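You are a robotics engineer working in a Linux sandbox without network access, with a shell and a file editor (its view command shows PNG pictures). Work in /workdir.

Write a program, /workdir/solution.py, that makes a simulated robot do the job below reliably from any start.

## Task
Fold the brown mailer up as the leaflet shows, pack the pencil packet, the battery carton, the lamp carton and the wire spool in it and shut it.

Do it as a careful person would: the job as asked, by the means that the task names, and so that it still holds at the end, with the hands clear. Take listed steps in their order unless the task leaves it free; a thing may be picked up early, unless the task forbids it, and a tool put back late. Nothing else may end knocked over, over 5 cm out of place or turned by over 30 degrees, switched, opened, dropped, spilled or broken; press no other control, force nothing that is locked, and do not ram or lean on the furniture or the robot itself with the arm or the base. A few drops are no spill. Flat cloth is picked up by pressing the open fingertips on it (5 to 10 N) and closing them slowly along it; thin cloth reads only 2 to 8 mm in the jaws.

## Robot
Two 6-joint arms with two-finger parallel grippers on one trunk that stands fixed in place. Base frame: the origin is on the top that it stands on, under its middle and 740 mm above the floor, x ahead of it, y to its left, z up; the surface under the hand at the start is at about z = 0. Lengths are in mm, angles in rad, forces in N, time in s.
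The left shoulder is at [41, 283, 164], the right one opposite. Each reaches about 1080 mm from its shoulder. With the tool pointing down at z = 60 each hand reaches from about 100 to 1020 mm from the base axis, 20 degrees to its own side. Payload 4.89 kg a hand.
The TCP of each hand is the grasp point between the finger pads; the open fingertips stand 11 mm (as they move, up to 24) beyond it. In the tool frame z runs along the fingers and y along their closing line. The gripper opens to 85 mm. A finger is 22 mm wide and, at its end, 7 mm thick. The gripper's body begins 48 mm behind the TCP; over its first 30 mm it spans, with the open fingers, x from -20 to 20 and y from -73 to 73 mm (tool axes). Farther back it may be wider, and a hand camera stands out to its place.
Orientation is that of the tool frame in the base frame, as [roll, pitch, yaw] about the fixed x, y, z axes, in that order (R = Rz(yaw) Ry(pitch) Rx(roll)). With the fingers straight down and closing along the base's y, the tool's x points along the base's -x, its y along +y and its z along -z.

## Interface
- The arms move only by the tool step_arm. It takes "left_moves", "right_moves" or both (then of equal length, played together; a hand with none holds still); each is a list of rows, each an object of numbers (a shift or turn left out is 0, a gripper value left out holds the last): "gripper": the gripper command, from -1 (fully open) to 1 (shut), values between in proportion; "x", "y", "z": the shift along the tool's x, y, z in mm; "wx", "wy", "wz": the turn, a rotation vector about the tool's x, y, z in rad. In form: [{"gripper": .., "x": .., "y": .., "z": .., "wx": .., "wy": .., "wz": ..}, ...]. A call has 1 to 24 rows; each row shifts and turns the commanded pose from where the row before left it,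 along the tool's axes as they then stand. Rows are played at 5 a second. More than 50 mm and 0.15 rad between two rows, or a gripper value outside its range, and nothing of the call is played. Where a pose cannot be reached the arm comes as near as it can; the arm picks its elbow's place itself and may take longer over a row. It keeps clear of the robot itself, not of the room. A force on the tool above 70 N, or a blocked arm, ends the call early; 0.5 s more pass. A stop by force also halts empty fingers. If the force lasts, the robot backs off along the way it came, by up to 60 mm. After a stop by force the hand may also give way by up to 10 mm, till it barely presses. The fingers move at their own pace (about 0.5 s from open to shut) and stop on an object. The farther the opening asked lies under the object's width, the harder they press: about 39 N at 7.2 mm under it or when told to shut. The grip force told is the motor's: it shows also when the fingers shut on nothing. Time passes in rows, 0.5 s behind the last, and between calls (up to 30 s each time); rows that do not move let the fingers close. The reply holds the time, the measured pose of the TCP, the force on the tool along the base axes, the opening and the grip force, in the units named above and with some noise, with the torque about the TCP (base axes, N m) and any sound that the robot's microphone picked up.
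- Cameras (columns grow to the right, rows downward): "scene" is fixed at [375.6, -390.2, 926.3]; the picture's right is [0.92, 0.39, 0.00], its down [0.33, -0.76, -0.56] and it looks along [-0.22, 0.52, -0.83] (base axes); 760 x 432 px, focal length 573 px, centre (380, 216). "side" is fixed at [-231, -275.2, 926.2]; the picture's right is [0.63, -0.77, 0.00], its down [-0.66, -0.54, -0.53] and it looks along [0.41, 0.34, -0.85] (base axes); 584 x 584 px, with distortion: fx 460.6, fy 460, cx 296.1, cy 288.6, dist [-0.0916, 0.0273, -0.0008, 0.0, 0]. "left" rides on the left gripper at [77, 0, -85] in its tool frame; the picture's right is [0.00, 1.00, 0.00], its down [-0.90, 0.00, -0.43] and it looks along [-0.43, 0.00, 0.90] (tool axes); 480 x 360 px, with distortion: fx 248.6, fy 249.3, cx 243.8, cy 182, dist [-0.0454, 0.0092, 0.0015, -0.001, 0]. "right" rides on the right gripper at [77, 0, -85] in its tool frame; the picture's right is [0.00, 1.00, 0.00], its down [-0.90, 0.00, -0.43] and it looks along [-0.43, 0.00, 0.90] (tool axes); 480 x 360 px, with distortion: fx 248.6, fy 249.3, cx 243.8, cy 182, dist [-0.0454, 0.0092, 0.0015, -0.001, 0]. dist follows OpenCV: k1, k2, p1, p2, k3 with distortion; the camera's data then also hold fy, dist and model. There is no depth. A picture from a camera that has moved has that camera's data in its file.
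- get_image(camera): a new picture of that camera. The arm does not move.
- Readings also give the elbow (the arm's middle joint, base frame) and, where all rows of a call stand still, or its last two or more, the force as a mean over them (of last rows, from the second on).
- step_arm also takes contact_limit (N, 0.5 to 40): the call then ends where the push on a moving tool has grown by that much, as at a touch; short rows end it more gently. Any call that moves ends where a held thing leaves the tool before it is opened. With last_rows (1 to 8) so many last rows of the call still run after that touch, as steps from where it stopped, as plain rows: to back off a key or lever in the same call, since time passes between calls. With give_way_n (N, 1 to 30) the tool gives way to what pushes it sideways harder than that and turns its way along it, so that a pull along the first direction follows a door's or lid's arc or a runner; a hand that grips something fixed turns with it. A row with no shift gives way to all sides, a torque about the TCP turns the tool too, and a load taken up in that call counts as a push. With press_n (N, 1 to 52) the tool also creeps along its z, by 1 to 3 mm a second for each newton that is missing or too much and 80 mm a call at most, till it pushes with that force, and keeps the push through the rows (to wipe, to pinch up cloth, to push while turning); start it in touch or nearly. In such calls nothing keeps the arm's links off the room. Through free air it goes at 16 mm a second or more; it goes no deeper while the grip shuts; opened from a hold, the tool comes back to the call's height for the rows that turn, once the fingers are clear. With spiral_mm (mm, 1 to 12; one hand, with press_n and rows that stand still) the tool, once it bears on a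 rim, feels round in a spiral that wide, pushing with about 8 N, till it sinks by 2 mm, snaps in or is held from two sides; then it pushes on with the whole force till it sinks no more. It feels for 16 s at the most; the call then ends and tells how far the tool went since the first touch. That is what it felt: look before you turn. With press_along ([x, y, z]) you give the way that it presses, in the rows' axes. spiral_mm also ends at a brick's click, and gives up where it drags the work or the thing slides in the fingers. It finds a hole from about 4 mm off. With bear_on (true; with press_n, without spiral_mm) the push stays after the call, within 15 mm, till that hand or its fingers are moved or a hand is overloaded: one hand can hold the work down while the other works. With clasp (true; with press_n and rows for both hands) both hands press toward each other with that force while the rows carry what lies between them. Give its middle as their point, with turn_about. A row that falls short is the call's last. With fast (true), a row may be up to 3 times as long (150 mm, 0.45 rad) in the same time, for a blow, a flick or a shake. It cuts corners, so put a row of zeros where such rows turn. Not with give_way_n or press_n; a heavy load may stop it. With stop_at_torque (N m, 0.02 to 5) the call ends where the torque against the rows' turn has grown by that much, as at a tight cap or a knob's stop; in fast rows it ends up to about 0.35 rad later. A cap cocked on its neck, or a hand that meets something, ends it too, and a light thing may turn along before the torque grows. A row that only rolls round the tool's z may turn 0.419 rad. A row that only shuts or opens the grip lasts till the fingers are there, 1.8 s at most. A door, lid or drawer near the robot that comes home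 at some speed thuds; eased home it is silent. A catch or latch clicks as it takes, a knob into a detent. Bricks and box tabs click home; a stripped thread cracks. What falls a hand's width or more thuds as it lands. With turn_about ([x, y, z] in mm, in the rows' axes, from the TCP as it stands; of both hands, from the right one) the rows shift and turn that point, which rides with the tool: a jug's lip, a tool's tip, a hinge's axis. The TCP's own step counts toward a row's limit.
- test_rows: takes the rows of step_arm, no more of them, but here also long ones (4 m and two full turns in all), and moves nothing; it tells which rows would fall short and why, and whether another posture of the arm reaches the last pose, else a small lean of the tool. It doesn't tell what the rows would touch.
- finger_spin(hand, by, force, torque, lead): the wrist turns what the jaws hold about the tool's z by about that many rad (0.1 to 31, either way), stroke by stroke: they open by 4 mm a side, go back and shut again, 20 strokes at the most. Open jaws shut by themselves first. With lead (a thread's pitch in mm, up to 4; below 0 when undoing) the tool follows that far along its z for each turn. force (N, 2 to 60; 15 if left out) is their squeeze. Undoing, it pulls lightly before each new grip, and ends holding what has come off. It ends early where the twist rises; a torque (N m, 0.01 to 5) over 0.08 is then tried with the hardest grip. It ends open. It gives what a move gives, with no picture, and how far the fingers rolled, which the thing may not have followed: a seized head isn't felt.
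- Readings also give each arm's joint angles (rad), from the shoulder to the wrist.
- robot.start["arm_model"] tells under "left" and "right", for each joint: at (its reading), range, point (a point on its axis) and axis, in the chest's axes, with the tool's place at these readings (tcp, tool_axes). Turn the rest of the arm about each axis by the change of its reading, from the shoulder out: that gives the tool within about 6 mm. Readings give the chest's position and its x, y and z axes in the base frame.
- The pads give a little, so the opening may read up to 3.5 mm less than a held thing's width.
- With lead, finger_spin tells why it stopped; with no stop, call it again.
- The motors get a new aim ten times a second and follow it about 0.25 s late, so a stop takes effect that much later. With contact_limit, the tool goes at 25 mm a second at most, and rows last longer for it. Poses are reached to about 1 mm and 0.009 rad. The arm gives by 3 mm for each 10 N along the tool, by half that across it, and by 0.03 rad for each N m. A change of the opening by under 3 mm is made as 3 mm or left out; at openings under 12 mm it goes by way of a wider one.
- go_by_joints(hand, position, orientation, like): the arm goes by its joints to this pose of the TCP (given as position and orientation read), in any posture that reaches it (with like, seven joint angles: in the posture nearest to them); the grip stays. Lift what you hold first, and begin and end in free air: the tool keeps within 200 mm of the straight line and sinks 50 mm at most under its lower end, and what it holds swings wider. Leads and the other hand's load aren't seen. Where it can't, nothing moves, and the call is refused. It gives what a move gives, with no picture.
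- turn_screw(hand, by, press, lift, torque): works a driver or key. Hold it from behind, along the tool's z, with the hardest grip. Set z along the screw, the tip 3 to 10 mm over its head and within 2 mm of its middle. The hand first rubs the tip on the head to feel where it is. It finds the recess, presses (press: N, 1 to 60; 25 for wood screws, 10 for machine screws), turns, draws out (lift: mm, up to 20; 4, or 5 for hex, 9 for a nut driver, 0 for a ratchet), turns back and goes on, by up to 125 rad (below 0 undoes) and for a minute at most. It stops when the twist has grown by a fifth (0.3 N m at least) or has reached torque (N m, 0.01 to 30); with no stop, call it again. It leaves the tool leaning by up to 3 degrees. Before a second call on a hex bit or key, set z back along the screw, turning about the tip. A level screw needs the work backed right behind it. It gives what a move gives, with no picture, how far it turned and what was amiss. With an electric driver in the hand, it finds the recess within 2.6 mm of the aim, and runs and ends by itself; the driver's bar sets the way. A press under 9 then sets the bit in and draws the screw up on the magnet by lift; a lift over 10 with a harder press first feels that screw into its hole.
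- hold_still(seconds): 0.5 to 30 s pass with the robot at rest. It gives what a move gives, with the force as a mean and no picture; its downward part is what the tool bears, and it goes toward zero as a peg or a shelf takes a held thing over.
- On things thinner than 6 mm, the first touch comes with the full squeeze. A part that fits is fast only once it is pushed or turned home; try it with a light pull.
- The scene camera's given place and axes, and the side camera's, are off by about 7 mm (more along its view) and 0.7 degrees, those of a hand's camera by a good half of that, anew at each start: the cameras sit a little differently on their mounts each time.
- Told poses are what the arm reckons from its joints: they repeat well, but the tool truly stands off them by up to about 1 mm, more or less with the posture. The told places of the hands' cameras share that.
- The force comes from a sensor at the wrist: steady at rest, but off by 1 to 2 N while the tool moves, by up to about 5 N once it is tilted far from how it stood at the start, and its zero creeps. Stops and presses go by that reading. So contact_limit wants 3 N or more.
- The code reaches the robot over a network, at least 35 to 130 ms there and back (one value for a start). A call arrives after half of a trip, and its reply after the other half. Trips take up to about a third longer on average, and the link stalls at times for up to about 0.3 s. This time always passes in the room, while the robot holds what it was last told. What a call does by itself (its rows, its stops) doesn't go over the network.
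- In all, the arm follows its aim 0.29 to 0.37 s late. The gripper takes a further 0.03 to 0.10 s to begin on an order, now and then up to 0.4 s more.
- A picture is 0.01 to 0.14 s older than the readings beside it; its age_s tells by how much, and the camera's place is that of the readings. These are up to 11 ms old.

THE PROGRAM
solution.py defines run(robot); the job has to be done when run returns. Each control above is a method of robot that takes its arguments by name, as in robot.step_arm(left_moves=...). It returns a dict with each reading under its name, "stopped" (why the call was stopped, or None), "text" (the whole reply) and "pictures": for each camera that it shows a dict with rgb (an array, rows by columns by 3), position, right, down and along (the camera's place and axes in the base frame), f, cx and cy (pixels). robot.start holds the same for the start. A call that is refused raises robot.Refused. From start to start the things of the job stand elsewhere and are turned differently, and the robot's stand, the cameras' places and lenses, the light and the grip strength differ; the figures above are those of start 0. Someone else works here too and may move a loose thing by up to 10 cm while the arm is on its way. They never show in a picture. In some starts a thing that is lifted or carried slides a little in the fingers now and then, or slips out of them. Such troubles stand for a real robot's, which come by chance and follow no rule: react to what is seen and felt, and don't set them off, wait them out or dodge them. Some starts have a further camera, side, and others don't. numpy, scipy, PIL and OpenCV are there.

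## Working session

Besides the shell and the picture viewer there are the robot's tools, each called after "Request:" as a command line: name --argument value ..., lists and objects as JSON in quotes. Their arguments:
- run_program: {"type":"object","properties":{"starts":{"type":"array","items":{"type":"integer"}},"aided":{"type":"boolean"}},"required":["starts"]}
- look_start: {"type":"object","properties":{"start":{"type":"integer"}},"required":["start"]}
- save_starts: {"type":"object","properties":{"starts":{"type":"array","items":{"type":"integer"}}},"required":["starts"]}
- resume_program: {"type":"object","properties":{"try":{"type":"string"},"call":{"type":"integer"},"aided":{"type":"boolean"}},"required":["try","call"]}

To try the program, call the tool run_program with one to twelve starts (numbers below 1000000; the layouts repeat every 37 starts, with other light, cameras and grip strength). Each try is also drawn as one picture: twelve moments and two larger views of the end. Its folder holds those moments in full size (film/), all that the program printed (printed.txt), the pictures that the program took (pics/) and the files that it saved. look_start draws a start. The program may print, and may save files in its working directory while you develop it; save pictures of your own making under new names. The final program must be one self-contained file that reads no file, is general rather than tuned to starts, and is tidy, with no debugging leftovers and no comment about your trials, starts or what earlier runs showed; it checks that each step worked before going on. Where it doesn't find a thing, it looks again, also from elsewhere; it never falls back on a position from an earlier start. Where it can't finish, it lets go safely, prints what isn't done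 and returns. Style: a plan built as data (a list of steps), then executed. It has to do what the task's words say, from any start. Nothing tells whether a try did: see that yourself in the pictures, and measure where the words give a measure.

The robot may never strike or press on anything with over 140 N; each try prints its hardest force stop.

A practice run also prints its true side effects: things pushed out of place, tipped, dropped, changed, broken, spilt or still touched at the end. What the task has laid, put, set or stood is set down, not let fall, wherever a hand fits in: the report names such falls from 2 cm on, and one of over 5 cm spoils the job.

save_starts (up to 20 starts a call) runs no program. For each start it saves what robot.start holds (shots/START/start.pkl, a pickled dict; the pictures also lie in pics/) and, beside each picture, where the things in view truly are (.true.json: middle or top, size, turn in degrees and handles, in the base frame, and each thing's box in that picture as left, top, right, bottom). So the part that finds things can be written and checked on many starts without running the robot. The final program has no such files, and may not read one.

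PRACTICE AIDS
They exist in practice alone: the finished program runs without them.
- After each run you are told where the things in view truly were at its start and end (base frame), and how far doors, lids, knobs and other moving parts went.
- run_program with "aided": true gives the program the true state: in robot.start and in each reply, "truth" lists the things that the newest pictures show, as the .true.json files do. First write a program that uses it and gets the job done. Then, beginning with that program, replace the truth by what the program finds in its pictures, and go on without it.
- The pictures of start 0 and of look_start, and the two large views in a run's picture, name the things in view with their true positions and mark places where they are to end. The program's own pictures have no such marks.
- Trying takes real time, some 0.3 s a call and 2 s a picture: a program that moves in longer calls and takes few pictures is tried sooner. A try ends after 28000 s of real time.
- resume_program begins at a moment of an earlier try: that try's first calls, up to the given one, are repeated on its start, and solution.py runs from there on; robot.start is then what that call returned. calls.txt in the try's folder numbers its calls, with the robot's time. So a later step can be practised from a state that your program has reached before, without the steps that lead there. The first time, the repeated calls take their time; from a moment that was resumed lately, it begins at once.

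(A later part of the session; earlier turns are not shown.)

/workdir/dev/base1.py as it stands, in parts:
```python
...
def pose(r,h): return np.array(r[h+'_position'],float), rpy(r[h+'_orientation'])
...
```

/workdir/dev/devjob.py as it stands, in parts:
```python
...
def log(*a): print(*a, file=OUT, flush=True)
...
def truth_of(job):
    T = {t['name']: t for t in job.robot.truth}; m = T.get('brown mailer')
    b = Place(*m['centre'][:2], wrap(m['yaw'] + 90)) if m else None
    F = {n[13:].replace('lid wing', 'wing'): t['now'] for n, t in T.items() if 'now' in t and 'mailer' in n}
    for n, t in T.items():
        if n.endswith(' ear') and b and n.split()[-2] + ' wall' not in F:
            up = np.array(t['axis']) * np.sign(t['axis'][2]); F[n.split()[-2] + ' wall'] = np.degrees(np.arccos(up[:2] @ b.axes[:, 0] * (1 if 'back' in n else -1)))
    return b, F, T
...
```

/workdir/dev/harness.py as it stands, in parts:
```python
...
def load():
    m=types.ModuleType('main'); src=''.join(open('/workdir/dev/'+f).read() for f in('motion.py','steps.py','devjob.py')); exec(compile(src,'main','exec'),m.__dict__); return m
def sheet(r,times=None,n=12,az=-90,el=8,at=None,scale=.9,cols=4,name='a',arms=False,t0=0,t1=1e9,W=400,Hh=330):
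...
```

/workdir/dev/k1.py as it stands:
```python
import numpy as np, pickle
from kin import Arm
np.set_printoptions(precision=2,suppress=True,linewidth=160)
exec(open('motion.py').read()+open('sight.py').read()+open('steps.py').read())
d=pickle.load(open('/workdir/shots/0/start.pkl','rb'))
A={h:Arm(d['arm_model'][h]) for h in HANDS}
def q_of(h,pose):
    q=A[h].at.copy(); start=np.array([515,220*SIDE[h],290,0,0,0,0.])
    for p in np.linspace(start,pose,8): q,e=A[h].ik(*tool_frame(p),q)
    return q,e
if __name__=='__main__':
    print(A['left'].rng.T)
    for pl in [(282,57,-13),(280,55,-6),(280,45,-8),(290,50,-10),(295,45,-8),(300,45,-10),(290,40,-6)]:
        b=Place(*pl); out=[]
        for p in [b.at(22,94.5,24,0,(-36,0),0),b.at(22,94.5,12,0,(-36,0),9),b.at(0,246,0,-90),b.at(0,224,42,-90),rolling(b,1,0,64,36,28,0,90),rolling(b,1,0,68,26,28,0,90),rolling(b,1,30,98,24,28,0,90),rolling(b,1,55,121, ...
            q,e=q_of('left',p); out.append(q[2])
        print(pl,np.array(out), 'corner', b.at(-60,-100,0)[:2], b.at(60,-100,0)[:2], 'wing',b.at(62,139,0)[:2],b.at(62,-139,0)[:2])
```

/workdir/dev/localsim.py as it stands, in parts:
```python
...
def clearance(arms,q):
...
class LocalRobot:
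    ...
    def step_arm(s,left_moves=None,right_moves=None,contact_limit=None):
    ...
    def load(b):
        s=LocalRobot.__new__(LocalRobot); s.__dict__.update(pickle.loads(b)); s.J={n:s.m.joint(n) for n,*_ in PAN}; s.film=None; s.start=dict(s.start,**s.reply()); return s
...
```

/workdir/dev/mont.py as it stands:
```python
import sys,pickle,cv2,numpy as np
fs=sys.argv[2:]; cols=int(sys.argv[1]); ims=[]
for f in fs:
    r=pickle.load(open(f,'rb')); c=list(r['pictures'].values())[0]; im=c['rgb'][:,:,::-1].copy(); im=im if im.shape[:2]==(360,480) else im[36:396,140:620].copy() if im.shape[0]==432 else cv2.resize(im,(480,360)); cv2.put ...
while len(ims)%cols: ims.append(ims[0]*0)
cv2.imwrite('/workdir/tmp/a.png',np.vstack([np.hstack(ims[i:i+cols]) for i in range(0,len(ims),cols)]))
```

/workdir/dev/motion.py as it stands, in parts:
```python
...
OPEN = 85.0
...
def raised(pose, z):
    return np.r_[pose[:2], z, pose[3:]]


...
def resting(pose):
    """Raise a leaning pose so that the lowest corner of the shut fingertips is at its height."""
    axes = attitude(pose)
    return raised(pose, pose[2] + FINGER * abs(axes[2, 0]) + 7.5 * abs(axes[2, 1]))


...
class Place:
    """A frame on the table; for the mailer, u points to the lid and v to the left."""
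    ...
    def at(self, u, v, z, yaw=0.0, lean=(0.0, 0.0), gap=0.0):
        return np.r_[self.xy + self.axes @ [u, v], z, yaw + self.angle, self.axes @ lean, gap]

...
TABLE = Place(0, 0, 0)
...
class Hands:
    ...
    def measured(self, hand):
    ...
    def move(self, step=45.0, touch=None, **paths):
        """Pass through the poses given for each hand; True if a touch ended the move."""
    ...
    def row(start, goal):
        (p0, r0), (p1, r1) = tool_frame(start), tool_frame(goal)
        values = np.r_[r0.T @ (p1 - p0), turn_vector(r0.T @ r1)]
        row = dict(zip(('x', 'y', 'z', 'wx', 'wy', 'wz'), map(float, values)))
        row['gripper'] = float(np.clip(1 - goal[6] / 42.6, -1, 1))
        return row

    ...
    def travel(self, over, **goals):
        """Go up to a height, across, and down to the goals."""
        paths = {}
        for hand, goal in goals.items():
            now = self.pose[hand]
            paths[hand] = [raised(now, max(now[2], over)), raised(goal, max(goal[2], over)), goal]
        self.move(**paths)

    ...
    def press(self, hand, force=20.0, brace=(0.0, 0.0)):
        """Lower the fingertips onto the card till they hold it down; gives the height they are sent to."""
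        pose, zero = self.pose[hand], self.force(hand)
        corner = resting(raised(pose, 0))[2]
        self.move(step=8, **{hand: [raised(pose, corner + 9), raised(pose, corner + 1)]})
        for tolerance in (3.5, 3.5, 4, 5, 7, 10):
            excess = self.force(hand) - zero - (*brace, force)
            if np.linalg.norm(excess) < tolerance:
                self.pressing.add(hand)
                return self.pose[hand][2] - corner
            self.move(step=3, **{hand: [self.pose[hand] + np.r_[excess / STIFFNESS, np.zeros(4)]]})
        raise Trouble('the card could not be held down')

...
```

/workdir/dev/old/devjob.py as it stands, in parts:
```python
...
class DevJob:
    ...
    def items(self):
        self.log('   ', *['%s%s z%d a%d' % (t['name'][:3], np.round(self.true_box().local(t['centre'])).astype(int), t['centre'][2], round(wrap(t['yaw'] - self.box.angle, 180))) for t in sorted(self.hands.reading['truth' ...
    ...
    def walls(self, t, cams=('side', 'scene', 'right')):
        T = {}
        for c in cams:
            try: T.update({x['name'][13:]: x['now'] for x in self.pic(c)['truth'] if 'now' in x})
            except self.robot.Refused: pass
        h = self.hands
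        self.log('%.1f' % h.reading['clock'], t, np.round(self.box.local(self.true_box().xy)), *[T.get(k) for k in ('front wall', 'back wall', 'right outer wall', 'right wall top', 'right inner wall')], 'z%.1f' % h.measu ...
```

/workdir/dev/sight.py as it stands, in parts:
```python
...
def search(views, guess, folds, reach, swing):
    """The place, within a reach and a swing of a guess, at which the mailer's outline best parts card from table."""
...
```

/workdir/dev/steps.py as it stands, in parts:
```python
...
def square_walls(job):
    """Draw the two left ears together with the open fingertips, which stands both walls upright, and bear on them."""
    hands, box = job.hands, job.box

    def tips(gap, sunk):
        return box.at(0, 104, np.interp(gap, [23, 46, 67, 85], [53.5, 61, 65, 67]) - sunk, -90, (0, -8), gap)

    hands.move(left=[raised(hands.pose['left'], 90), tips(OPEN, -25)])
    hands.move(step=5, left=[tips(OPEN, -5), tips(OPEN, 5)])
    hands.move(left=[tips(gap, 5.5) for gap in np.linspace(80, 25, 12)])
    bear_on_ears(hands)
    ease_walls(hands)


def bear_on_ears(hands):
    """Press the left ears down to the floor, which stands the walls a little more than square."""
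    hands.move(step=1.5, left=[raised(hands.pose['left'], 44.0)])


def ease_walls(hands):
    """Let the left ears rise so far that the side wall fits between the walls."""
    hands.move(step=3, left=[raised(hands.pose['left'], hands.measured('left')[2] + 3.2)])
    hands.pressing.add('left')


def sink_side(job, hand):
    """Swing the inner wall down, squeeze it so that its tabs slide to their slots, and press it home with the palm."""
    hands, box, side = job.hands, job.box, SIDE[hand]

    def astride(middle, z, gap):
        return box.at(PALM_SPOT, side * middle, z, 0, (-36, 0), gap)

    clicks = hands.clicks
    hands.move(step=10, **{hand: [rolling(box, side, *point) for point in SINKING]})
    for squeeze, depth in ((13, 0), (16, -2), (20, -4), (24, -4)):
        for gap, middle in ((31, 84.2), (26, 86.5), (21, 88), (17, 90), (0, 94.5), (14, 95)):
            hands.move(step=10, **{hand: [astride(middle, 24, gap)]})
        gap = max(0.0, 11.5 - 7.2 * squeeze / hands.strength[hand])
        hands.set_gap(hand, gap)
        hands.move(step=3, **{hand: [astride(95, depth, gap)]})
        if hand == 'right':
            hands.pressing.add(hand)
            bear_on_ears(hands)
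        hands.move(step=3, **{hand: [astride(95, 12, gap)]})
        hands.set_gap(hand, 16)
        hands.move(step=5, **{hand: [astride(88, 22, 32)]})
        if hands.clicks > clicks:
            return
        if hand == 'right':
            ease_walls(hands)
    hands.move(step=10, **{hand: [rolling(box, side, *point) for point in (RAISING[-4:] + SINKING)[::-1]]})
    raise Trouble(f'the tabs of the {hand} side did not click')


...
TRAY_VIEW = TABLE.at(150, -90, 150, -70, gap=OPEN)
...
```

```bash
cd /workdir/dev; python3 - <<'E'
s=open('steps.py').read()
s=s.replace('''            bear_on_ears(hands)
        hands.move(step=3, **{hand: [astride(95, 12, gap)]})''','''            square_and_ease(hands)
        hands.move(step=3, **{hand: [astride(95, 12, gap)]})''').replace('''        if hand == 'right':
            ease_walls(hands)
''','')
a=s.index("    bear_on_ears(hands)\n    ease_walls"); b=s.index("def sink_side")
s=s[:a]+'''    square_and_ease(hands)


def square_and_ease(hands):
    """Press the left ears down to the floor, then let them rise so far that the side wall fits between the walls."""
    hands.move(step=1.5, left=[raised(hands.pose['left'], 44.0)])
    hands.move(step=1.5, left=[raised(hands.pose['left'], hands.measured('left')[2] + 3.2)])
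    hands.pressing.add('left')


'''+s[b:]
open('steps.py','w').write(s)
s=open('motion.py').read()
s=s.replace("[raised(pose, corner + 9), raised(pose, corner + 1)]})","[raised(pose, corner + z) for z in (9, 6, 4, 2.5, 1)]})")
open('motion.py','w').write(s)
s=open('devjob.py').read()
s=s.replace("np.degrees(np.arccos(up[:2] @ b.axes[:, 0] * (1 if 'back' in n else -1)))","np.degrees(np.arccos(np.clip(up[:2] @ b.axes[:, 0] * (1 if 'back' in n else -1), -1, 1)))")
open('devjob.py','w').write(s)
E
python3 - <<'E'
import glob,re
for f in sorted(glob.glob('/workdir/runs/10[34]*/watch.txt')):
    L=[l for l in open(f) if ' rub_up ' in l]; out=[]
    for tag in ('s02','s06','s11','s14'):
        r=[]
        for l in L:
            if tag not in l: continue
            m=re.search(r'([LR])\[([^\]]*)\]',l); z=float(m.group(2).split()[2]); F=re.findall(r'F\[([^\]]*)\]',l)['LR'.index(m.group(1))]; F=[int(x) for x in F.split()]
            if z>23.5 or (z>15 and r): r.append('%.0f:%d'%(z,round((F[0]**2+F[1]**2)**.5)))
        out.append(tag+' '+' '.join(r))
    print(f[14:25],' | '.join(out))
E
```

```text
103_start38 s02 40:8 | s06 43:7 | s11 39:9 43:4 | s14 39:8 43:4
103_start39 s02 42:9 | s06 44:8 | s11 38:15 43:5 | s14 38:10 41:4
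103_start40 s02 42:7 | s06 43:8 | s11 38:12 41:4 | s14 38:9 39:4
103_start41 s02 40:7 | s06 24:16 45:8 | s11 38:12 42:4 | s14 39:10 41:3
103_start43 s02 43:8 | s06 44:8 | s11 38:13 42:4 | s14 39:10 41:4
103_start47 s02 40:8 | s06 24:16 49:13 | s11 39:13 41:4 | s14 40:8 42:5
104_start45 s02 42:7 | s06 24:14 44:8 | s11 38:12 40:4 | s14 39:7 42:4
104_start46 s02 41:9 | s06 24:14 46:7 | s11 39:11 44:5 | s14 39:12 39:5
104_start48 s02 41:8 | s06 44:8 | s11 39:13 43:4 | s14 38:13 40:4
104_start49 s02 38:6 | s06 24:14 44:7 | s11 38:12 42:5 | s14 39:12 41:4
104_start50 s02 40:7 | s06 45:7 | s11 38:10 40:4 | s14 39:8 41:3
104_start51 s02 42:9 | s06 45:7 | s11 38:14 41:6 | s14 38:9 40:6
104_start53 s02 40:7 | s06 24:15 45:8 | s11 39:10 42:4 | s14 40:8 42:4
104_start54 s02 39:7 | s06 43:7 | s11 40:13 42:3 | s14 39:9 41:2
```

```bash
cd /workdir/dev; python3 - <<'E'
import json,glob
seen={}
for f in sorted(glob.glob('/workdir/shots/*/pics/*.true.json')+glob.glob('/workdir/shots/*/*.true.json')):
    d=json.load(open(f)); d=d if isinstance(d,list) else d.get('things',d)
    for t in d:
        if t['name']=='goods tray': seen[f.split('/')[3]]=(t.get('centre'),t.get('size'),t.get('yaw'))
for k,v in list(seen.items())[:20]: print(k,v)
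E
cat t6.py | head -40; grep -n "def caps" -A28 localsim.py | head -70
```

```text
from harness import *
from reach import A, far
m=load()
def q_of(h,pose):
    q=A[h].at.copy(); p0=np.r_[A[h].tcp,0,0,0,0]
    for t in (.2,.4,.6,.8,1):
        p,R=m.tool_frame(p0+(pose-p0)*t); q,e=A[h].ik(p,R,q)
    return q
def pairs(pl,pr,n=4):
    C={h:caps(A[h],q_of(h,p),h) for h,p in(('left',pl),('right',pr))}
    out=sorted((round(segd(p,r,s,t)-ra-rb),a+'-'+b) for a,(p,r,ra) in C['left'].items() for b,(s,t,rb) in C['right'].items())
    return out[:n]
if __name__=='__main__':
  for box,hold in(((262,193,-14),(17,14,0,0)),((262,193,-14),(18,10,0,-22)),((259,194,-12),(17,14,0,0))):
    B=m.Place(*box)
    for a in(0,25,30,35,45,50,55):
        print(box,hold,a,pairs(B.at(*hold),B.at(-59-11-3-56*np.cos(np.radians(a)),-55,56*np.sin(np.radians(a)),180)))
75:def caps(arm,q,h):
76-    p,R,P,A=arm.fk(q); n=(P[1]-P[0]); n/=np.linalg.norm(n); T=lambda *l:p+R@np.array(l,float)
77-    e=P[2]-131*n; w2=(P[5]-P[4])/100
78-    return {'base':(P[0]-[0,0,164],P[0]+[0,0,20],66),'shoulder':(P[0],P[1]+20*n,60),'upper':(P[1],P[2],50),'elbow':(e+20*n,e+140*n,55),'fore':(e,P[3],38),
79-     'w1':(P[3]-20*n,P[3]+120*n,40),'w2':(P[4]-20*w2,P[4]+100*w2,40),'w3':(P[5]-20*R[:,2],T(0,0,-125),40),'cam':(T(80,-5,-97),T(80,5,-97),21),'rear':(T(-38,0,-110),T(-38,0,-92),20),
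80-     'knuck':(T(0,-48,-68),T(0,48,-68),20),'fing':(T(0,0,-50),T(0,0,10),14)}
81-POLE={'pole':(np.array([0,0,80.]),np.array([-110,0,800.]),24),'polebase':(np.array([0,0,0.]),np.array([0,0,60.]),50),'bracket':(np.array([-70,0,90.]),np.array([30,0,90.]),28)}
82-def leaflets():
83-    L=[]
84-    for f in sorted(glob.glob('/workdir/shots/*/pics/000_side.true.json')):
85-        for t in json.load(open(f))['things']:
86-            if t['name']=='mailer leaflet': L.append((*t['centre'][:2],np.radians(t['yaw']+90)))
87-    return np.array(L)
88-LEAF=leaflets()
89-def leafd(P):
90-    d=P[:,None,:2]-LEAF[None,:,:2]; c,s=np.cos(LEAF[:,2]),np.sin(LEAF[:,2]); u=d[...,0]*c+d[...,1]*s; v=-d[...,0]*s+d[...,1]*c; z=P[:,2:3]
91-    t=np.clip(((u+96)*96+z*265)/(96**2+265**2),0,1); du=u+96-96*t; dz=z-265*t
92-    inside=(du>0)&(z<265)
93-    return np.hypot(np.where(inside,0,np.hypot(du,dz)),np.maximum(abs(v)-210,0)).min(1)
94-SELF=[(a,b) for a in('w2','w3','cam','rear','knuck','fing') for b in('base','shoulder','upper')]+[('w1','base'),('w1','shoulder'),('cam','fore'),('w3','fore'),('cam','w1')]
95-def clearance(arms,q):
96-    C={h:caps(arms[h],q[h],h) for h in H}; out={}
97-    def put(k,v,n):
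98-        if v<out.get(k,(1e9,))[0]: out[k]=(v,n)
99-    for a,(p,r,ra) in C['left'].items():
100-        for b,(s,t,rb) in C['right'].items():
101-            if np.abs(p+r-s-t).max()<900: put('arms',segd(p,r,s,t)-ra-rb,a+'-'+b)
102-    for h in H:
103-        c=C[h]
```

```bash
cd /workdir/dev; sed -n 103,120p localsim.py; cat harness.py | head -20; grep -l "goods tray" /workdir/shots/*/pics/*.true.json | wc -l; python3 - <<'E'
import json,glob
for f in sorted(glob.glob('/workdir/shots/*/pics/*.true.json'))[:12]:
    print(f[15:], [(t['name'][:6],t.get('centre'),t.get('size')) for t in json.load(open(f))['things'] if 'tray' in t['name']])
E
ls ../runs/104_start48/*s19.pkl; python3 mont.py 2 $(ls ../runs/104_start48/*s19.pkl | head -4)
```

```text
        c=C[h]
        for a,b in SELF: put('self',segd(*c[a][:2],*c[b][:2])-c[a][2]-c[b][2],h[0]+':'+a+'-'+b)
        for a,(p,r,ra) in c.items():
            if a in('base','shoulder'): continue
            for b,(s,t,rb) in POLE.items(): put('pole',segd(p,r,s,t)-ra-rb,h[0]+':'+a)
            put('leaf',leafd(np.linspace(p,r,5)).min()-ra,h[0]+':'+a)
            if a not in('fing','knuck'): put('table',min(p[2],r[2])-ra,h[0]+':'+a)
            put('wall',min(p[1],r[1])-ra+630,h[0]+':'+a)
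            for pt in(p,r): put('shelf',np.hypot(max(405-pt[0],0),max(630-pt[2],0))-ra,h[0]+':'+a)
        mg=np.degrees(arms[h].margin(q[h])); put('joint',mg.min(),h[0]+':'+str(mg.argmin()))
        put('elbow',np.degrees(2.76-abs(q[h][2])),h[0])
        put('wrist',np.degrees(min(abs(q[h][4]),np.pi-abs(q[h][4]))),h[0])
    return out
LIM=dict(card=15,wall=12,elbow=1.5,arms=25,self=20,pole=20,leaf=15,table=15,shelf=20,joint=4,wrist=15)
class Refused(Exception): pass
class LocalRobot:
    Refused=Refused
    def __init__(s,x,y,psi,start=0,kf=1,seed=None,err=0,check=True):
import sys,time,os; sys.path.insert(0,'/workdir/dev')
from localsim import *
import types
np.set_printoptions(precision=1,suppress=True,linewidth=200)
def load():
    m=types.ModuleType('main'); src=''.join(open('/workdir/dev/'+f).read() for f in('motion.py','steps.py','devjob.py')); exec(compile(src,'main','exec'),m.__dict__); return m
def sheet(r,times=None,n=12,az=-90,el=8,at=None,scale=.9,cols=4,name='a',arms=False,t0=0,t1=1e9,W=400,Hh=330):
    F=[f for f in r.film if t0<=f[0]<=t1]; T=np.array([f[0] for f in F])
    if times is None: times=np.linspace(T[0],T[-1],n)
    ims=[]
    for t in times:
        f=F[np.argmin(abs(T-t))]; c=f[1][r.m.geom('base').id]*1000+np.array(at if at is not None else [60,0,120.])
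        for a,e in zip(np.atleast_1d(az),np.atleast_1d(el)): ims.append(r.draw(f,c,a,e,scale,W,Hh,arms=arms))
    while len(ims)%cols: ims.append(ims[0]*0)
    cv2.imwrite(f'/workdir/tmp/{name}.png',np.vstack([np.hstack(ims[i:i+cols]) for i in range(0,len(ims),cols)]))
def store(name,r,job): pickle.dump((r.save(),job.hands.pose,(*job.box.xy,job.box.angle)),open(f'/workdir/tmp/{name}.st','wb'))
def restore(m,name):
    b,pose,box=pickle.load(open(f'/workdir/tmp/{name}.st','rb')); r=LocalRobot.load(b); job=m.DevJob(r); job.hands.pose=pose; job.box=m.Place(*box); r.film=[]; r.report(); return r,job
0
0/pics/000_left.true.json []
0/pics/000_right.true.json []
0/pics/000_scene.true.json []
0/pics/000_side.true.json []
1/pics/000_left.true.json []
1/pics/000_right.true.json []
1/pics/000_scene.true.json []
1/pics/000_side.true.json []
10/pics/000_left.true.json []
10/pics/000_right.true.json []
10/pics/000_scene.true.json []
10/pics/000_side.true.json []
../runs/104_start48/402_l_s19.pkl
../runs/104_start48/405_l_s19.pkl
../runs/104_start48/414_l_s19.pkl
../runs/104_start48/417_l_s19.pkl
../runs/104_start48/424_l_s19.pkl
../runs/104_start48/431_l_s19.pkl
```

View /workdir/tmp/a.png

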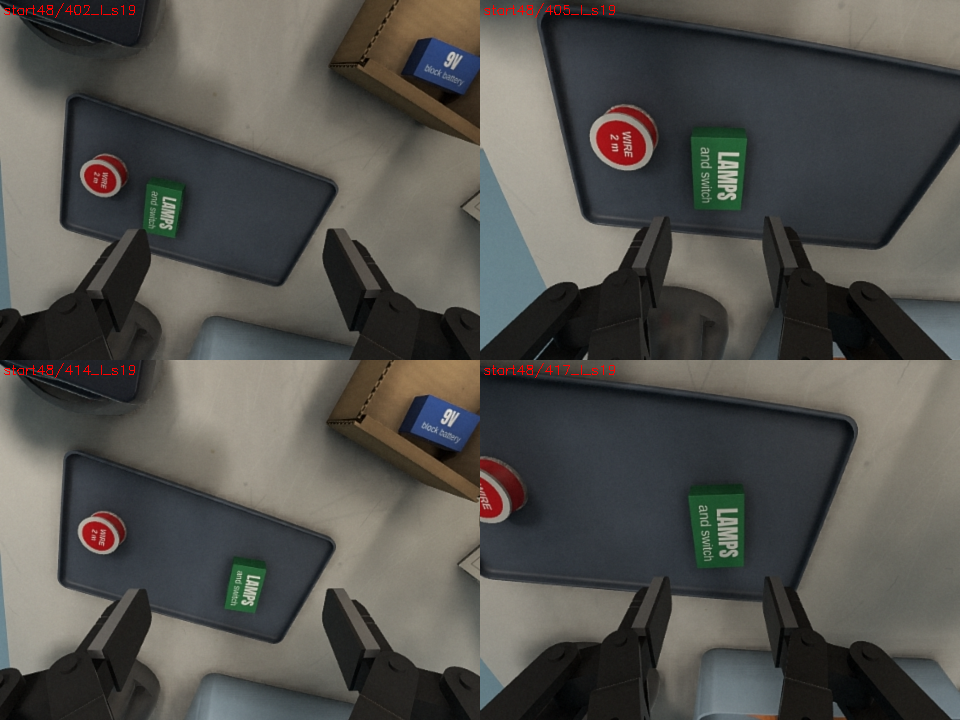

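```bash
cd /workdir/dev; cat > k2.py <<'E'
from k1 import *
import localsim
QR=q_of('right',TABLE.at(440,-50,290,-60))[0]
def cl(pose,keys=('pole','arms','self','joint','wrist')):
    q,e=q_of('left',pose); c=localsim.clearance(A,dict(left=q,right=QR))
    k=min(keys,key=lambda k:c[k][0]*(3 if k=='joint' else 1)); return '%4.0f%s%s'%(c[k][0],k[0],c[k][1][2:5].ljust(3)) if e<.003 else '   IK   '
def hold(x,y,angle,lean,z=8,gap=48): return resting(Place(x,y,angle).at(0,0,z,0,(lean,0),gap))
if __name__=='__main__':
  for name,angle,lean in [('spool',20,20),('spool',20,30),('spool',-20,20),('lamp',-85,-9),('lamp flipped',95,-9),('lamp',-60,-9),('lamp',-120,-9),('lamp',-20,-9),('lamp',-170,-9)]:
    print(name,angle,lean)
    for y in (-105,-135,-165,-215): print('  ',y,*[cl(hold(x,y,angle,lean)) for x in (-10,20,50,80,120,180,250)])
E
python3 k2.py
```

```text
spool 20 20
   -105   -9pknu   -1pknu   11pknu   32pknu   66pknu   71w      72w   
   -135    9pw2    23pknu   37pknu   53pknu   70w      71w      71w   
   -165   15pw2    21am-s   28am-s   41am-s   67am-s   71w      51a-fi
   -215  -23am-s  -28am-s  -16am-s    4am-s   38am-s   57a-fi   12a-fi
spool 20 30
   -105  -14pknu   -1pknu   16pknu   40pknu   61w      62w      63w   
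   -135   12pknu   23pknu   39pknu   58pknu   61w      62w      63w   
   -165   29am-s   33am-s   44am-s   60w      61w      61w      46a-fi
   -215  -21am-s  -14am-s    4am-s   27am-s   60w      43a-fi   11a-fi
spool -20 20
   -105   16pknu   31pknu   48pknu   60pcam   73pcam   69are-   42a-fi
   -135   36pw2    45auck   60auck   76w      76w      57are-   15a-fi
   -165   15auck   25auck   42auck   60am-s   76w      45a-fi   -6a-fi
   -215  -24a-sh   -5am-s    2am-s   18am-s   48am-s   33are-   -2a-fi
lamp -85 -9
   -105  -63pw2   -38pw2   -23pcam   -5pcam   32pcam   86w      85w   
   -135  -63pw2   -39pw2   -15pw2     9pw2    39pw2    86pw2    86w   
   -165  -60pw2   -39pw2   -15pw2     8pw2    40pw2    87w      86w   
   -215  -25aar-  -13aar-    8aar-   29pw2    55auck   87scam   74are-
lamp flipped 95 -9
   -105  -29pw2   -14pw2     6pw2     6j5     10j5     15j5     22j5  
   -135   -3j5     -1j5      2j5      5j5      9j5     14j5     20j5  
   -165  -26am-s  -13am-s    2j5      4j5      8j5     13j5     50are-
   -215  -56a-sh  -41a-sh  -18a-sh    8am-s    7j5     11j5     38are-
lamp -60 -9
   -105  -52pw2   -51pw2   -26pw2   -18pcam    1pcam   53pcam   86scam
   -135  -64pw1   -52pw2   -29pw2    -6pw2    20pcam   64pcam   85scam
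   -165  -49pw2   -50pw2   -28pw2    -5pw2    26pw2    74pw2    85scam
   -215  -22aar-   -8a-sh    5a-sh   20auck   44auck   86scam   79are-
lamp -120 -9
   -105  -45pw2   -20pw2     6pw2    21pknu   41pknu   82w      82w   
   -135  -43pw2   -19pw2     5pw2    29pw2    60pw2    82w      82w   
   -165  -39pw2   -16pw2     7pw2    31pw2    63pw2    82w      82w   
   -215  -24aar-  -17aar-    2aar-   26aar-   60aar-   83w      56a-fi
lamp -20 -9
   -105  -54pw1   -63pw2   -41pw2   -18pw2    12pw2    44pcam   84w   
   -135  -44pw1   -61pw2   -44pw2   -21pw2    10pw2    57pw2    84w   
   -165  -24pw2   -33pw2   -26pw2    -9pw2    19pw2    65pw2    84w   
   -215  -23a-sh  -23a-sh  -12a-sh    7a-sh   36am-s   70am-s   78are-
lamp -170 -9
   -105  -25pw2    -1pw2    13pknu   31pknu   63pknu   82w      82w   
   -135  -21pw2     2pw2    26pw2    50pw2    80pknu   82w      71are-
   -165   -6pw2    14pw2    36pw2    59pw2    81w      81w      51a-fi
   -215  -22a-sh   -9aar-    5aar-   26aar-   59aar-   69are-   28a-fi
```

```bash
cd /workdir/dev; cat > extra.py <<'E'
def BEFORE(job):
    hands = job.hands
    hands.travel(130, left=job.box.at(-80, 0, 130, gap=OPEN)); hands.move(left=[TRAY_VIEW])
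    def test(*poses):
        track = [hands.pose['left'], *poses]
        return job.robot.test_rows(left_moves=[hands.row(a, b) for a, b in zip(track, track[1:])])
    def hold(x, y, angle, lean, z=8, gap=48): return resting(Place(x, y, angle).at(0, 0, z, 0, (lean, 0), gap))
    for p in [(90, -160, -85, -9), (20, -160, -85, -9)]:
        r = test(hold(*p, 110), hold(*p)); log({k: v for k, v in r.items() if k != 'pictures'})
    def code(*poses):
        t = test(*poses)['text']; return 'ok  ' if 'short' not in t or 'no row' in t.lower() or 'none' in t.lower() else 'NO  '
    for name, angle, lean in [('spool', 20, 20), ('spool', -20, 20), ('lamp', -85, -9), ('lamp', -20, -9), ('lamp', -170, -9)]:
        log(name, angle, lean)
        for y in (-105, -135, -165, -215): log(y, *[code(hold(x, y, angle, lean, 110), hold(x, y, angle, lean)) for x in (-10, 20, 50, 65, 80, 120, 180, 250)])
    log('drag')
    for y in (-105, -135, -165, -215):
        out = []
        for x in (-10, 20, 50, 80):
            d = np.array([170 - x, -160 - y]); p = TABLE.at(x, y, 25, -10, 30 * d / np.linalg.norm(d)); out.append(code(raised(p, 110), p))
        log(y, *out)
    try: hands.travel(110, left=hold(20, -160, -85, -9, 75))
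    except Trouble as e: log(e, hands.reading['stopped'], hands.reading['text'], hands.pose['left'])
    r = job.robot.step_arm(left_moves=[{'z': -10.}]); log(r['text'][:400]); log(r['left_position'], hands.reading['left_position'])
E
./mk dev 103_start47 s15 16
```

```text
S15 ok slide the box to the tray call 356 t637 F14 
```

Request:
resume_program --try "103_start47" --call 356

```text
start 47: the program ran to its end; ended at 672 s after 182 calls; force stops 0; side effects: none; picture: runs/105_start47/film.png
truly, at the start (base frame, mm): brown mailer middle [122.0, 227.0, 2.0], turned -87.0 degrees; pencil packet middle [224.0, -162.0, 13.0], turned -87.0 degrees; brown mailer inside top [126.0, 227.0, 3.0], turned -87.0 degrees; battery carton middle [162.0, -150.0, 14.0], turned -95.0 degrees; lamp carton middle [99.0, -172.0, 13.0], turned -84.0 degrees; wire spool middle [34.0, -154.0, 14.0], turned -90.0 degrees; mailer leaflet middle [539.0, 115.0, 133.0], turned -109.0 degrees; brown mailer tuck flap middle [386.0, 240.0, 2.0], turned to -0.0 degrees (shut 90.0, open 0.0); brown mailer lid middle [301.0, 236.0, 2.0], turned to -0.0 degrees (shut 90.0, open 0.0); brown mailer right lid wing middle [307.0, 126.0, 2.0], turned to 0.0 degrees (shut 90.0, open 0.0); brown mailer left lid wing middle [296.0, 346.0, 2.0], turned to 0.0 degrees (shut 90.0, open 0.0); orange t-shirt middle [359.0, -441.0, 39.0], its own corners (two of the hem, then the upper outer ends) [[419.0, -417.0, 5.0], [368.0, -464.0, 5.0], [251.0, -431.0, 5.0], [334.0, -402.0, 5.0]], the middle of its top edge [343.0, -419.0, 80.0], 17% lying open; brown mailer back wall middle [212.0, 232.0, 2.0], turned to -0.0 degrees (shut 90.0, open 0.0); calculator middle [620.0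, -475.0, 10.0], turned -102.0 degrees; shirt tub middle [340.0, -455.0, 35.0], turned 0.0 degrees; brown mailer right back ear middle [217.0, 110.0, 2.0], turned to 0.0 degrees (shut 90.0, open 0.0)
truly, at the end (base frame, mm): brown mailer middle [273.0, 105.0, 2.0], turned -96.0 degrees; pencil packet middle [224.0, -162.0, 13.0], turned -87.0 degrees; brown mailer inside top [277.0, 105.0, 3.0], turned -96.0 degrees; battery carton middle [162.0, -150.0, 14.0], turned -95.0 degrees; lamp carton middle [99.0, -172.0, 13.0], turned -84.0 degrees; wire spool middle [34.0, -154.0, 14.0], turned -90.0 degrees; goods tray middle [129.0, -162.0, 6.0], turned -90.0 degrees; brown mailer tuck flap middle [362.0, 96.0, 204.0], turned to 0.3 degrees (shut 90.0, open 0.0); brown mailer right lid wing middle [334.0, -12.0, 121.0], turned to -1.2 degrees (shut 90.0, open 0.0); brown mailer lid middle [345.0, 98.0, 121.0], turned to -11.4 degrees (shut 90.0, open 0.0); brown mailer right front ear middle [230.0, 14.0, 32.0], turned to 89.5 degrees (shut 90.0, open 0.0); mailer leaflet middle [539.0, 115.0, 133.0], turned -109.0 degrees; brown mailer right wall top middle [263.0, 11.0, 65.0], turned to 79.3 degrees (shut 90.0, open 0.0); brown mailer right outer wall middle [263.0, 7.0, 33.0], turned to 89.6 degrees (shut 90.0, open 0.0); brown mailer right inner wall middle [263.0, 15.0, 35.0], turned to 99.9 degrees (shut 90.0, open 0.0); brown mailer right back ear middle [296.0, 7.0, 32.0], turned to 89.5 degrees (shut 90.0, open 0.0)
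truly, parts that move: brown mailer tuck flap turns from 90 (shut) to 0 (open) degrees: -0 at the start, -41.7 to 102.3 on the way, 0.3 at the end; brown mailer lid turns from 90 (shut) to 0 (open) degrees: -0 at the start, -58.2 to 88.6 on the way, -11.4 at the end; brown mailer right lid wing turns from 90 (shut) to 0 (open) degrees: 0 at the start, -2 to 0.2 on the way, -1.2 at the end; brown mailer left lid wing turns from 90 (shut) to 0 (open) degrees: 0 at the start, -0.2 to 0.2 on the way, -0.2 at the end; brown mailer back wall turns from 90 (shut) to 0 (open) degrees: -0 at the start, -0 to 147.8 on the way, 89.1 at the end; brown mailer right back ear turns from 90 (shut) to 0 (open) degrees: 0 at the start, -28.1 to 160.7 on the way, 89.5 at the end; brown mailer left back ear turns from 90 (shut) to 0 (open) degrees: 0 at the start, -28.1 to 170.5 on the way, 89.5 at the end; brown mailer right outer wall turns from 90 (shut) to 0 (open) degrees: -0 at the start, -0.2 to 98.5 on the way, 89.6 at the end
```

```bash
cd /workdir/dev; cut -c1-700 ../runs/105*/log.txt | grep -v "^left_\|^right_\|^chest"
```

```text
{'stopped': None, 'text': 'every row is in reach', 'every row is in reach': ''}
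{'stopped': None, 'text': "left hand would fall short: row 1, 2 (row 1: the arm would meet the robot's body; short by 3.0 mm and 0.0 rad; no clear posture reaches the last pose from here; it does with the tool turned by [-0.017, 0.262, -0.035] rad about the base axes)", 'left hand would fall short': "row 1, 2 (row 1: the arm would meet the robot's body; short by 3.0 mm and 0.0 rad; no clear posture reaches the last pose from here; it does with the tool turned by [-0.017, 0.262, -0.035] rad about the base axes)"}
spool 20 20
-105 NO   NO   ok   ok   ok   ok   ok   NO  
-135 ok   ok   ok   ok   ok   ok   ok   NO  
-165 NO   ok   ok   ok   ok   ok   ok   NO  
-215 NO   NO   NO   NO   NO   ok   ok   NO  
spool -20 20
-105 NO   ok   ok   ok   ok   ok   ok   NO  
-135 ok   ok   ok   ok   ok   ok   ok   NO  
-165 NO   NO   NO   ok   ok   ok   NO   NO  
-215 NO   NO   NO   NO   NO   ok   NO   NO  
lamp -85 -9
-105 NO   NO   ok   ok   ok   ok   ok   ok  
-135 NO   NO   ok   ok   ok   ok   ok   ok  
-165 NO   NO   NO   ok   ok   ok   ok   ok  
-215 NO   NO   NO   NO   NO   ok   ok   ok  
lamp -20 -9
-105 NO   NO   NO   NO   NO   ok   ok   ok  
-135 NO   NO   NO   NO   NO   ok   ok   ok  
-165 NO   NO   NO   NO   ok   ok   ok   ok  
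-215 NO   NO   NO   NO   NO   NO   ok   ok  
lamp -170 -9
-105 NO   NO   ok   ok   ok   ok   ok   ok  
-135 NO   ok   ok   ok   ok   ok   ok   NO  
-165 NO   NO   ok   ok   ok   ok   ok   NO  
-215 NO   NO   NO   NO   ok   ok   ok   NO  
drag
-105 ok   ok   ok   ok  
-135 ok   ok   ok   ok  
-165 NO   NO   ok   ok  
-215 NO   NO   NO   ok  
the left hand fell short of its pose None clock: 670.8
left hand out of reach, approached as far as the arm can: row 5 (row 5: the arm would meet the robot's body; short by 3.0 mm and 0.0 rad)
left joints allow a turn about the tool's z of: [2.967, -2.269]
clock: 671.9
[21.7, -152.8, 141.7] [21.7, -154.8, 131.6]
```

```bash
cd /workdir/dev; ls; cat mk; wc motion.py sight.py steps.py plan.py devjob.py; cat extra.py | head -50
```

```text
L
S
T
W
b1
base0.py
base1.py
cam.py
devjob.py
dry.py
extra.py
g1.py
g2.py
gap.py
harness.py
k1.py
k2.py
kin.py
localsim.py
mk
mont.py
motion.py
old
plan.py
reach.py
sight.py
steps.py
t0.py
t1.py
t10.py
t11.py
t12.py
t13.py
t14.py
t15.py
t16.py
t17.py
t18.py
t19.py
t2.py
t20.py
t21.py
t3.py
t4.py
t5.py
t6.py
t7.py
t8.py
t9.py
v1.py
v2.py
v3.py
v4.py
v5.py
v6.py
v7.py
v8.py
vlib.py
w1.py
w2.py
wl.py
#!/bin/bash
# mk final | mk dev [RUN_startS sNN [until]] [< extra code]
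cd /workdir/dev
if [ "$1" = final ]; then cat motion.py sight.py steps.py plan.py > ../solution.py; else
{ cat motion.py sight.py steps.py plan.py devjob.py; echo; echo 'BEFORE = None'; [ -f extra.py ] && cat extra.py; echo; echo 'def run(robot):'
if [ -n "$2" ]; then echo "    dev_run(robot, '$(cat ../runs/$2*/$3.state)', ${4:-None}, BEFORE)"; grep "^S${3:1}" ../runs/$2*/log.txt >&2; else echo "    dev_run(robot, None, ${UNTIL:-None}, BEFORE)"; fi; } > ../solution.py; fi
python3 -m pyflakes ../solution.py 2>/dev/null | head; python3 -c "exec(open('/workdir/solution.py').read())"
  266  1242 10687 motion.py
  406  2680 21214 sight.py
  664  3936 30425 steps.py
   81   532  4208 plan.py
   96   821  7153 devjob.py
 1513  9211 73687 total
def BEFORE(job):
    hands = job.hands
    hands.travel(130, left=job.box.at(-80, 0, 130, gap=OPEN)); hands.move(left=[TRAY_VIEW])
    def test(*poses):
        track = [hands.pose['left'], *poses]
        return job.robot.test_rows(left_moves=[hands.row(a, b) for a, b in zip(track, track[1:])])
    def hold(x, y, angle, lean, z=8, gap=48): return resting(Place(x, y, angle).at(0, 0, z, 0, (lean, 0), gap))
    for p in [(90, -160, -85, -9), (20, -160, -85, -9)]:
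        r = test(hold(*p, 110), hold(*p)); log({k: v for k, v in r.items() if k != 'pictures'})
    def code(*poses):
        t = test(*poses)['text']; return 'ok  ' if 'short' not in t or 'no row' in t.lower() or 'none' in t.lower() else 'NO  '
    for name, angle, lean in [('spool', 20, 20), ('spool', -20, 20), ('lamp', -85, -9), ('lamp', -20, -9), ('lamp', -170, -9)]:
        log(name, angle, lean)
        for y in (-105, -135, -165, -215): log(y, *[code(hold(x, y, angle, lean, 110), hold(x, y, angle, lean)) for x in (-10, 20, 50, 65, 80, 120, 180, 250)])
    log('drag')
    for y in (-105, -135, -165, -215):
        out = []
        for x in (-10, 20, 50, 80):
            d = np.array([170 - x, -160 - y]); p = TABLE.at(x, y, 25, -10, 30 * d / np.linalg.norm(d)); out.append(code(raised(p, 110), p))
        log(y, *out)
    try: hands.travel(110, left=hold(20, -160, -85, -9, 75))
    except Trouble as e: log(e, hands.reading['stopped'], hands.reading['text'], hands.pose['left'])
    r = job.robot.step_arm(left_moves=[{'z': -10.}]); log(r['text'][:400]); log(r['left_position'], hands.reading['left_position'])
```

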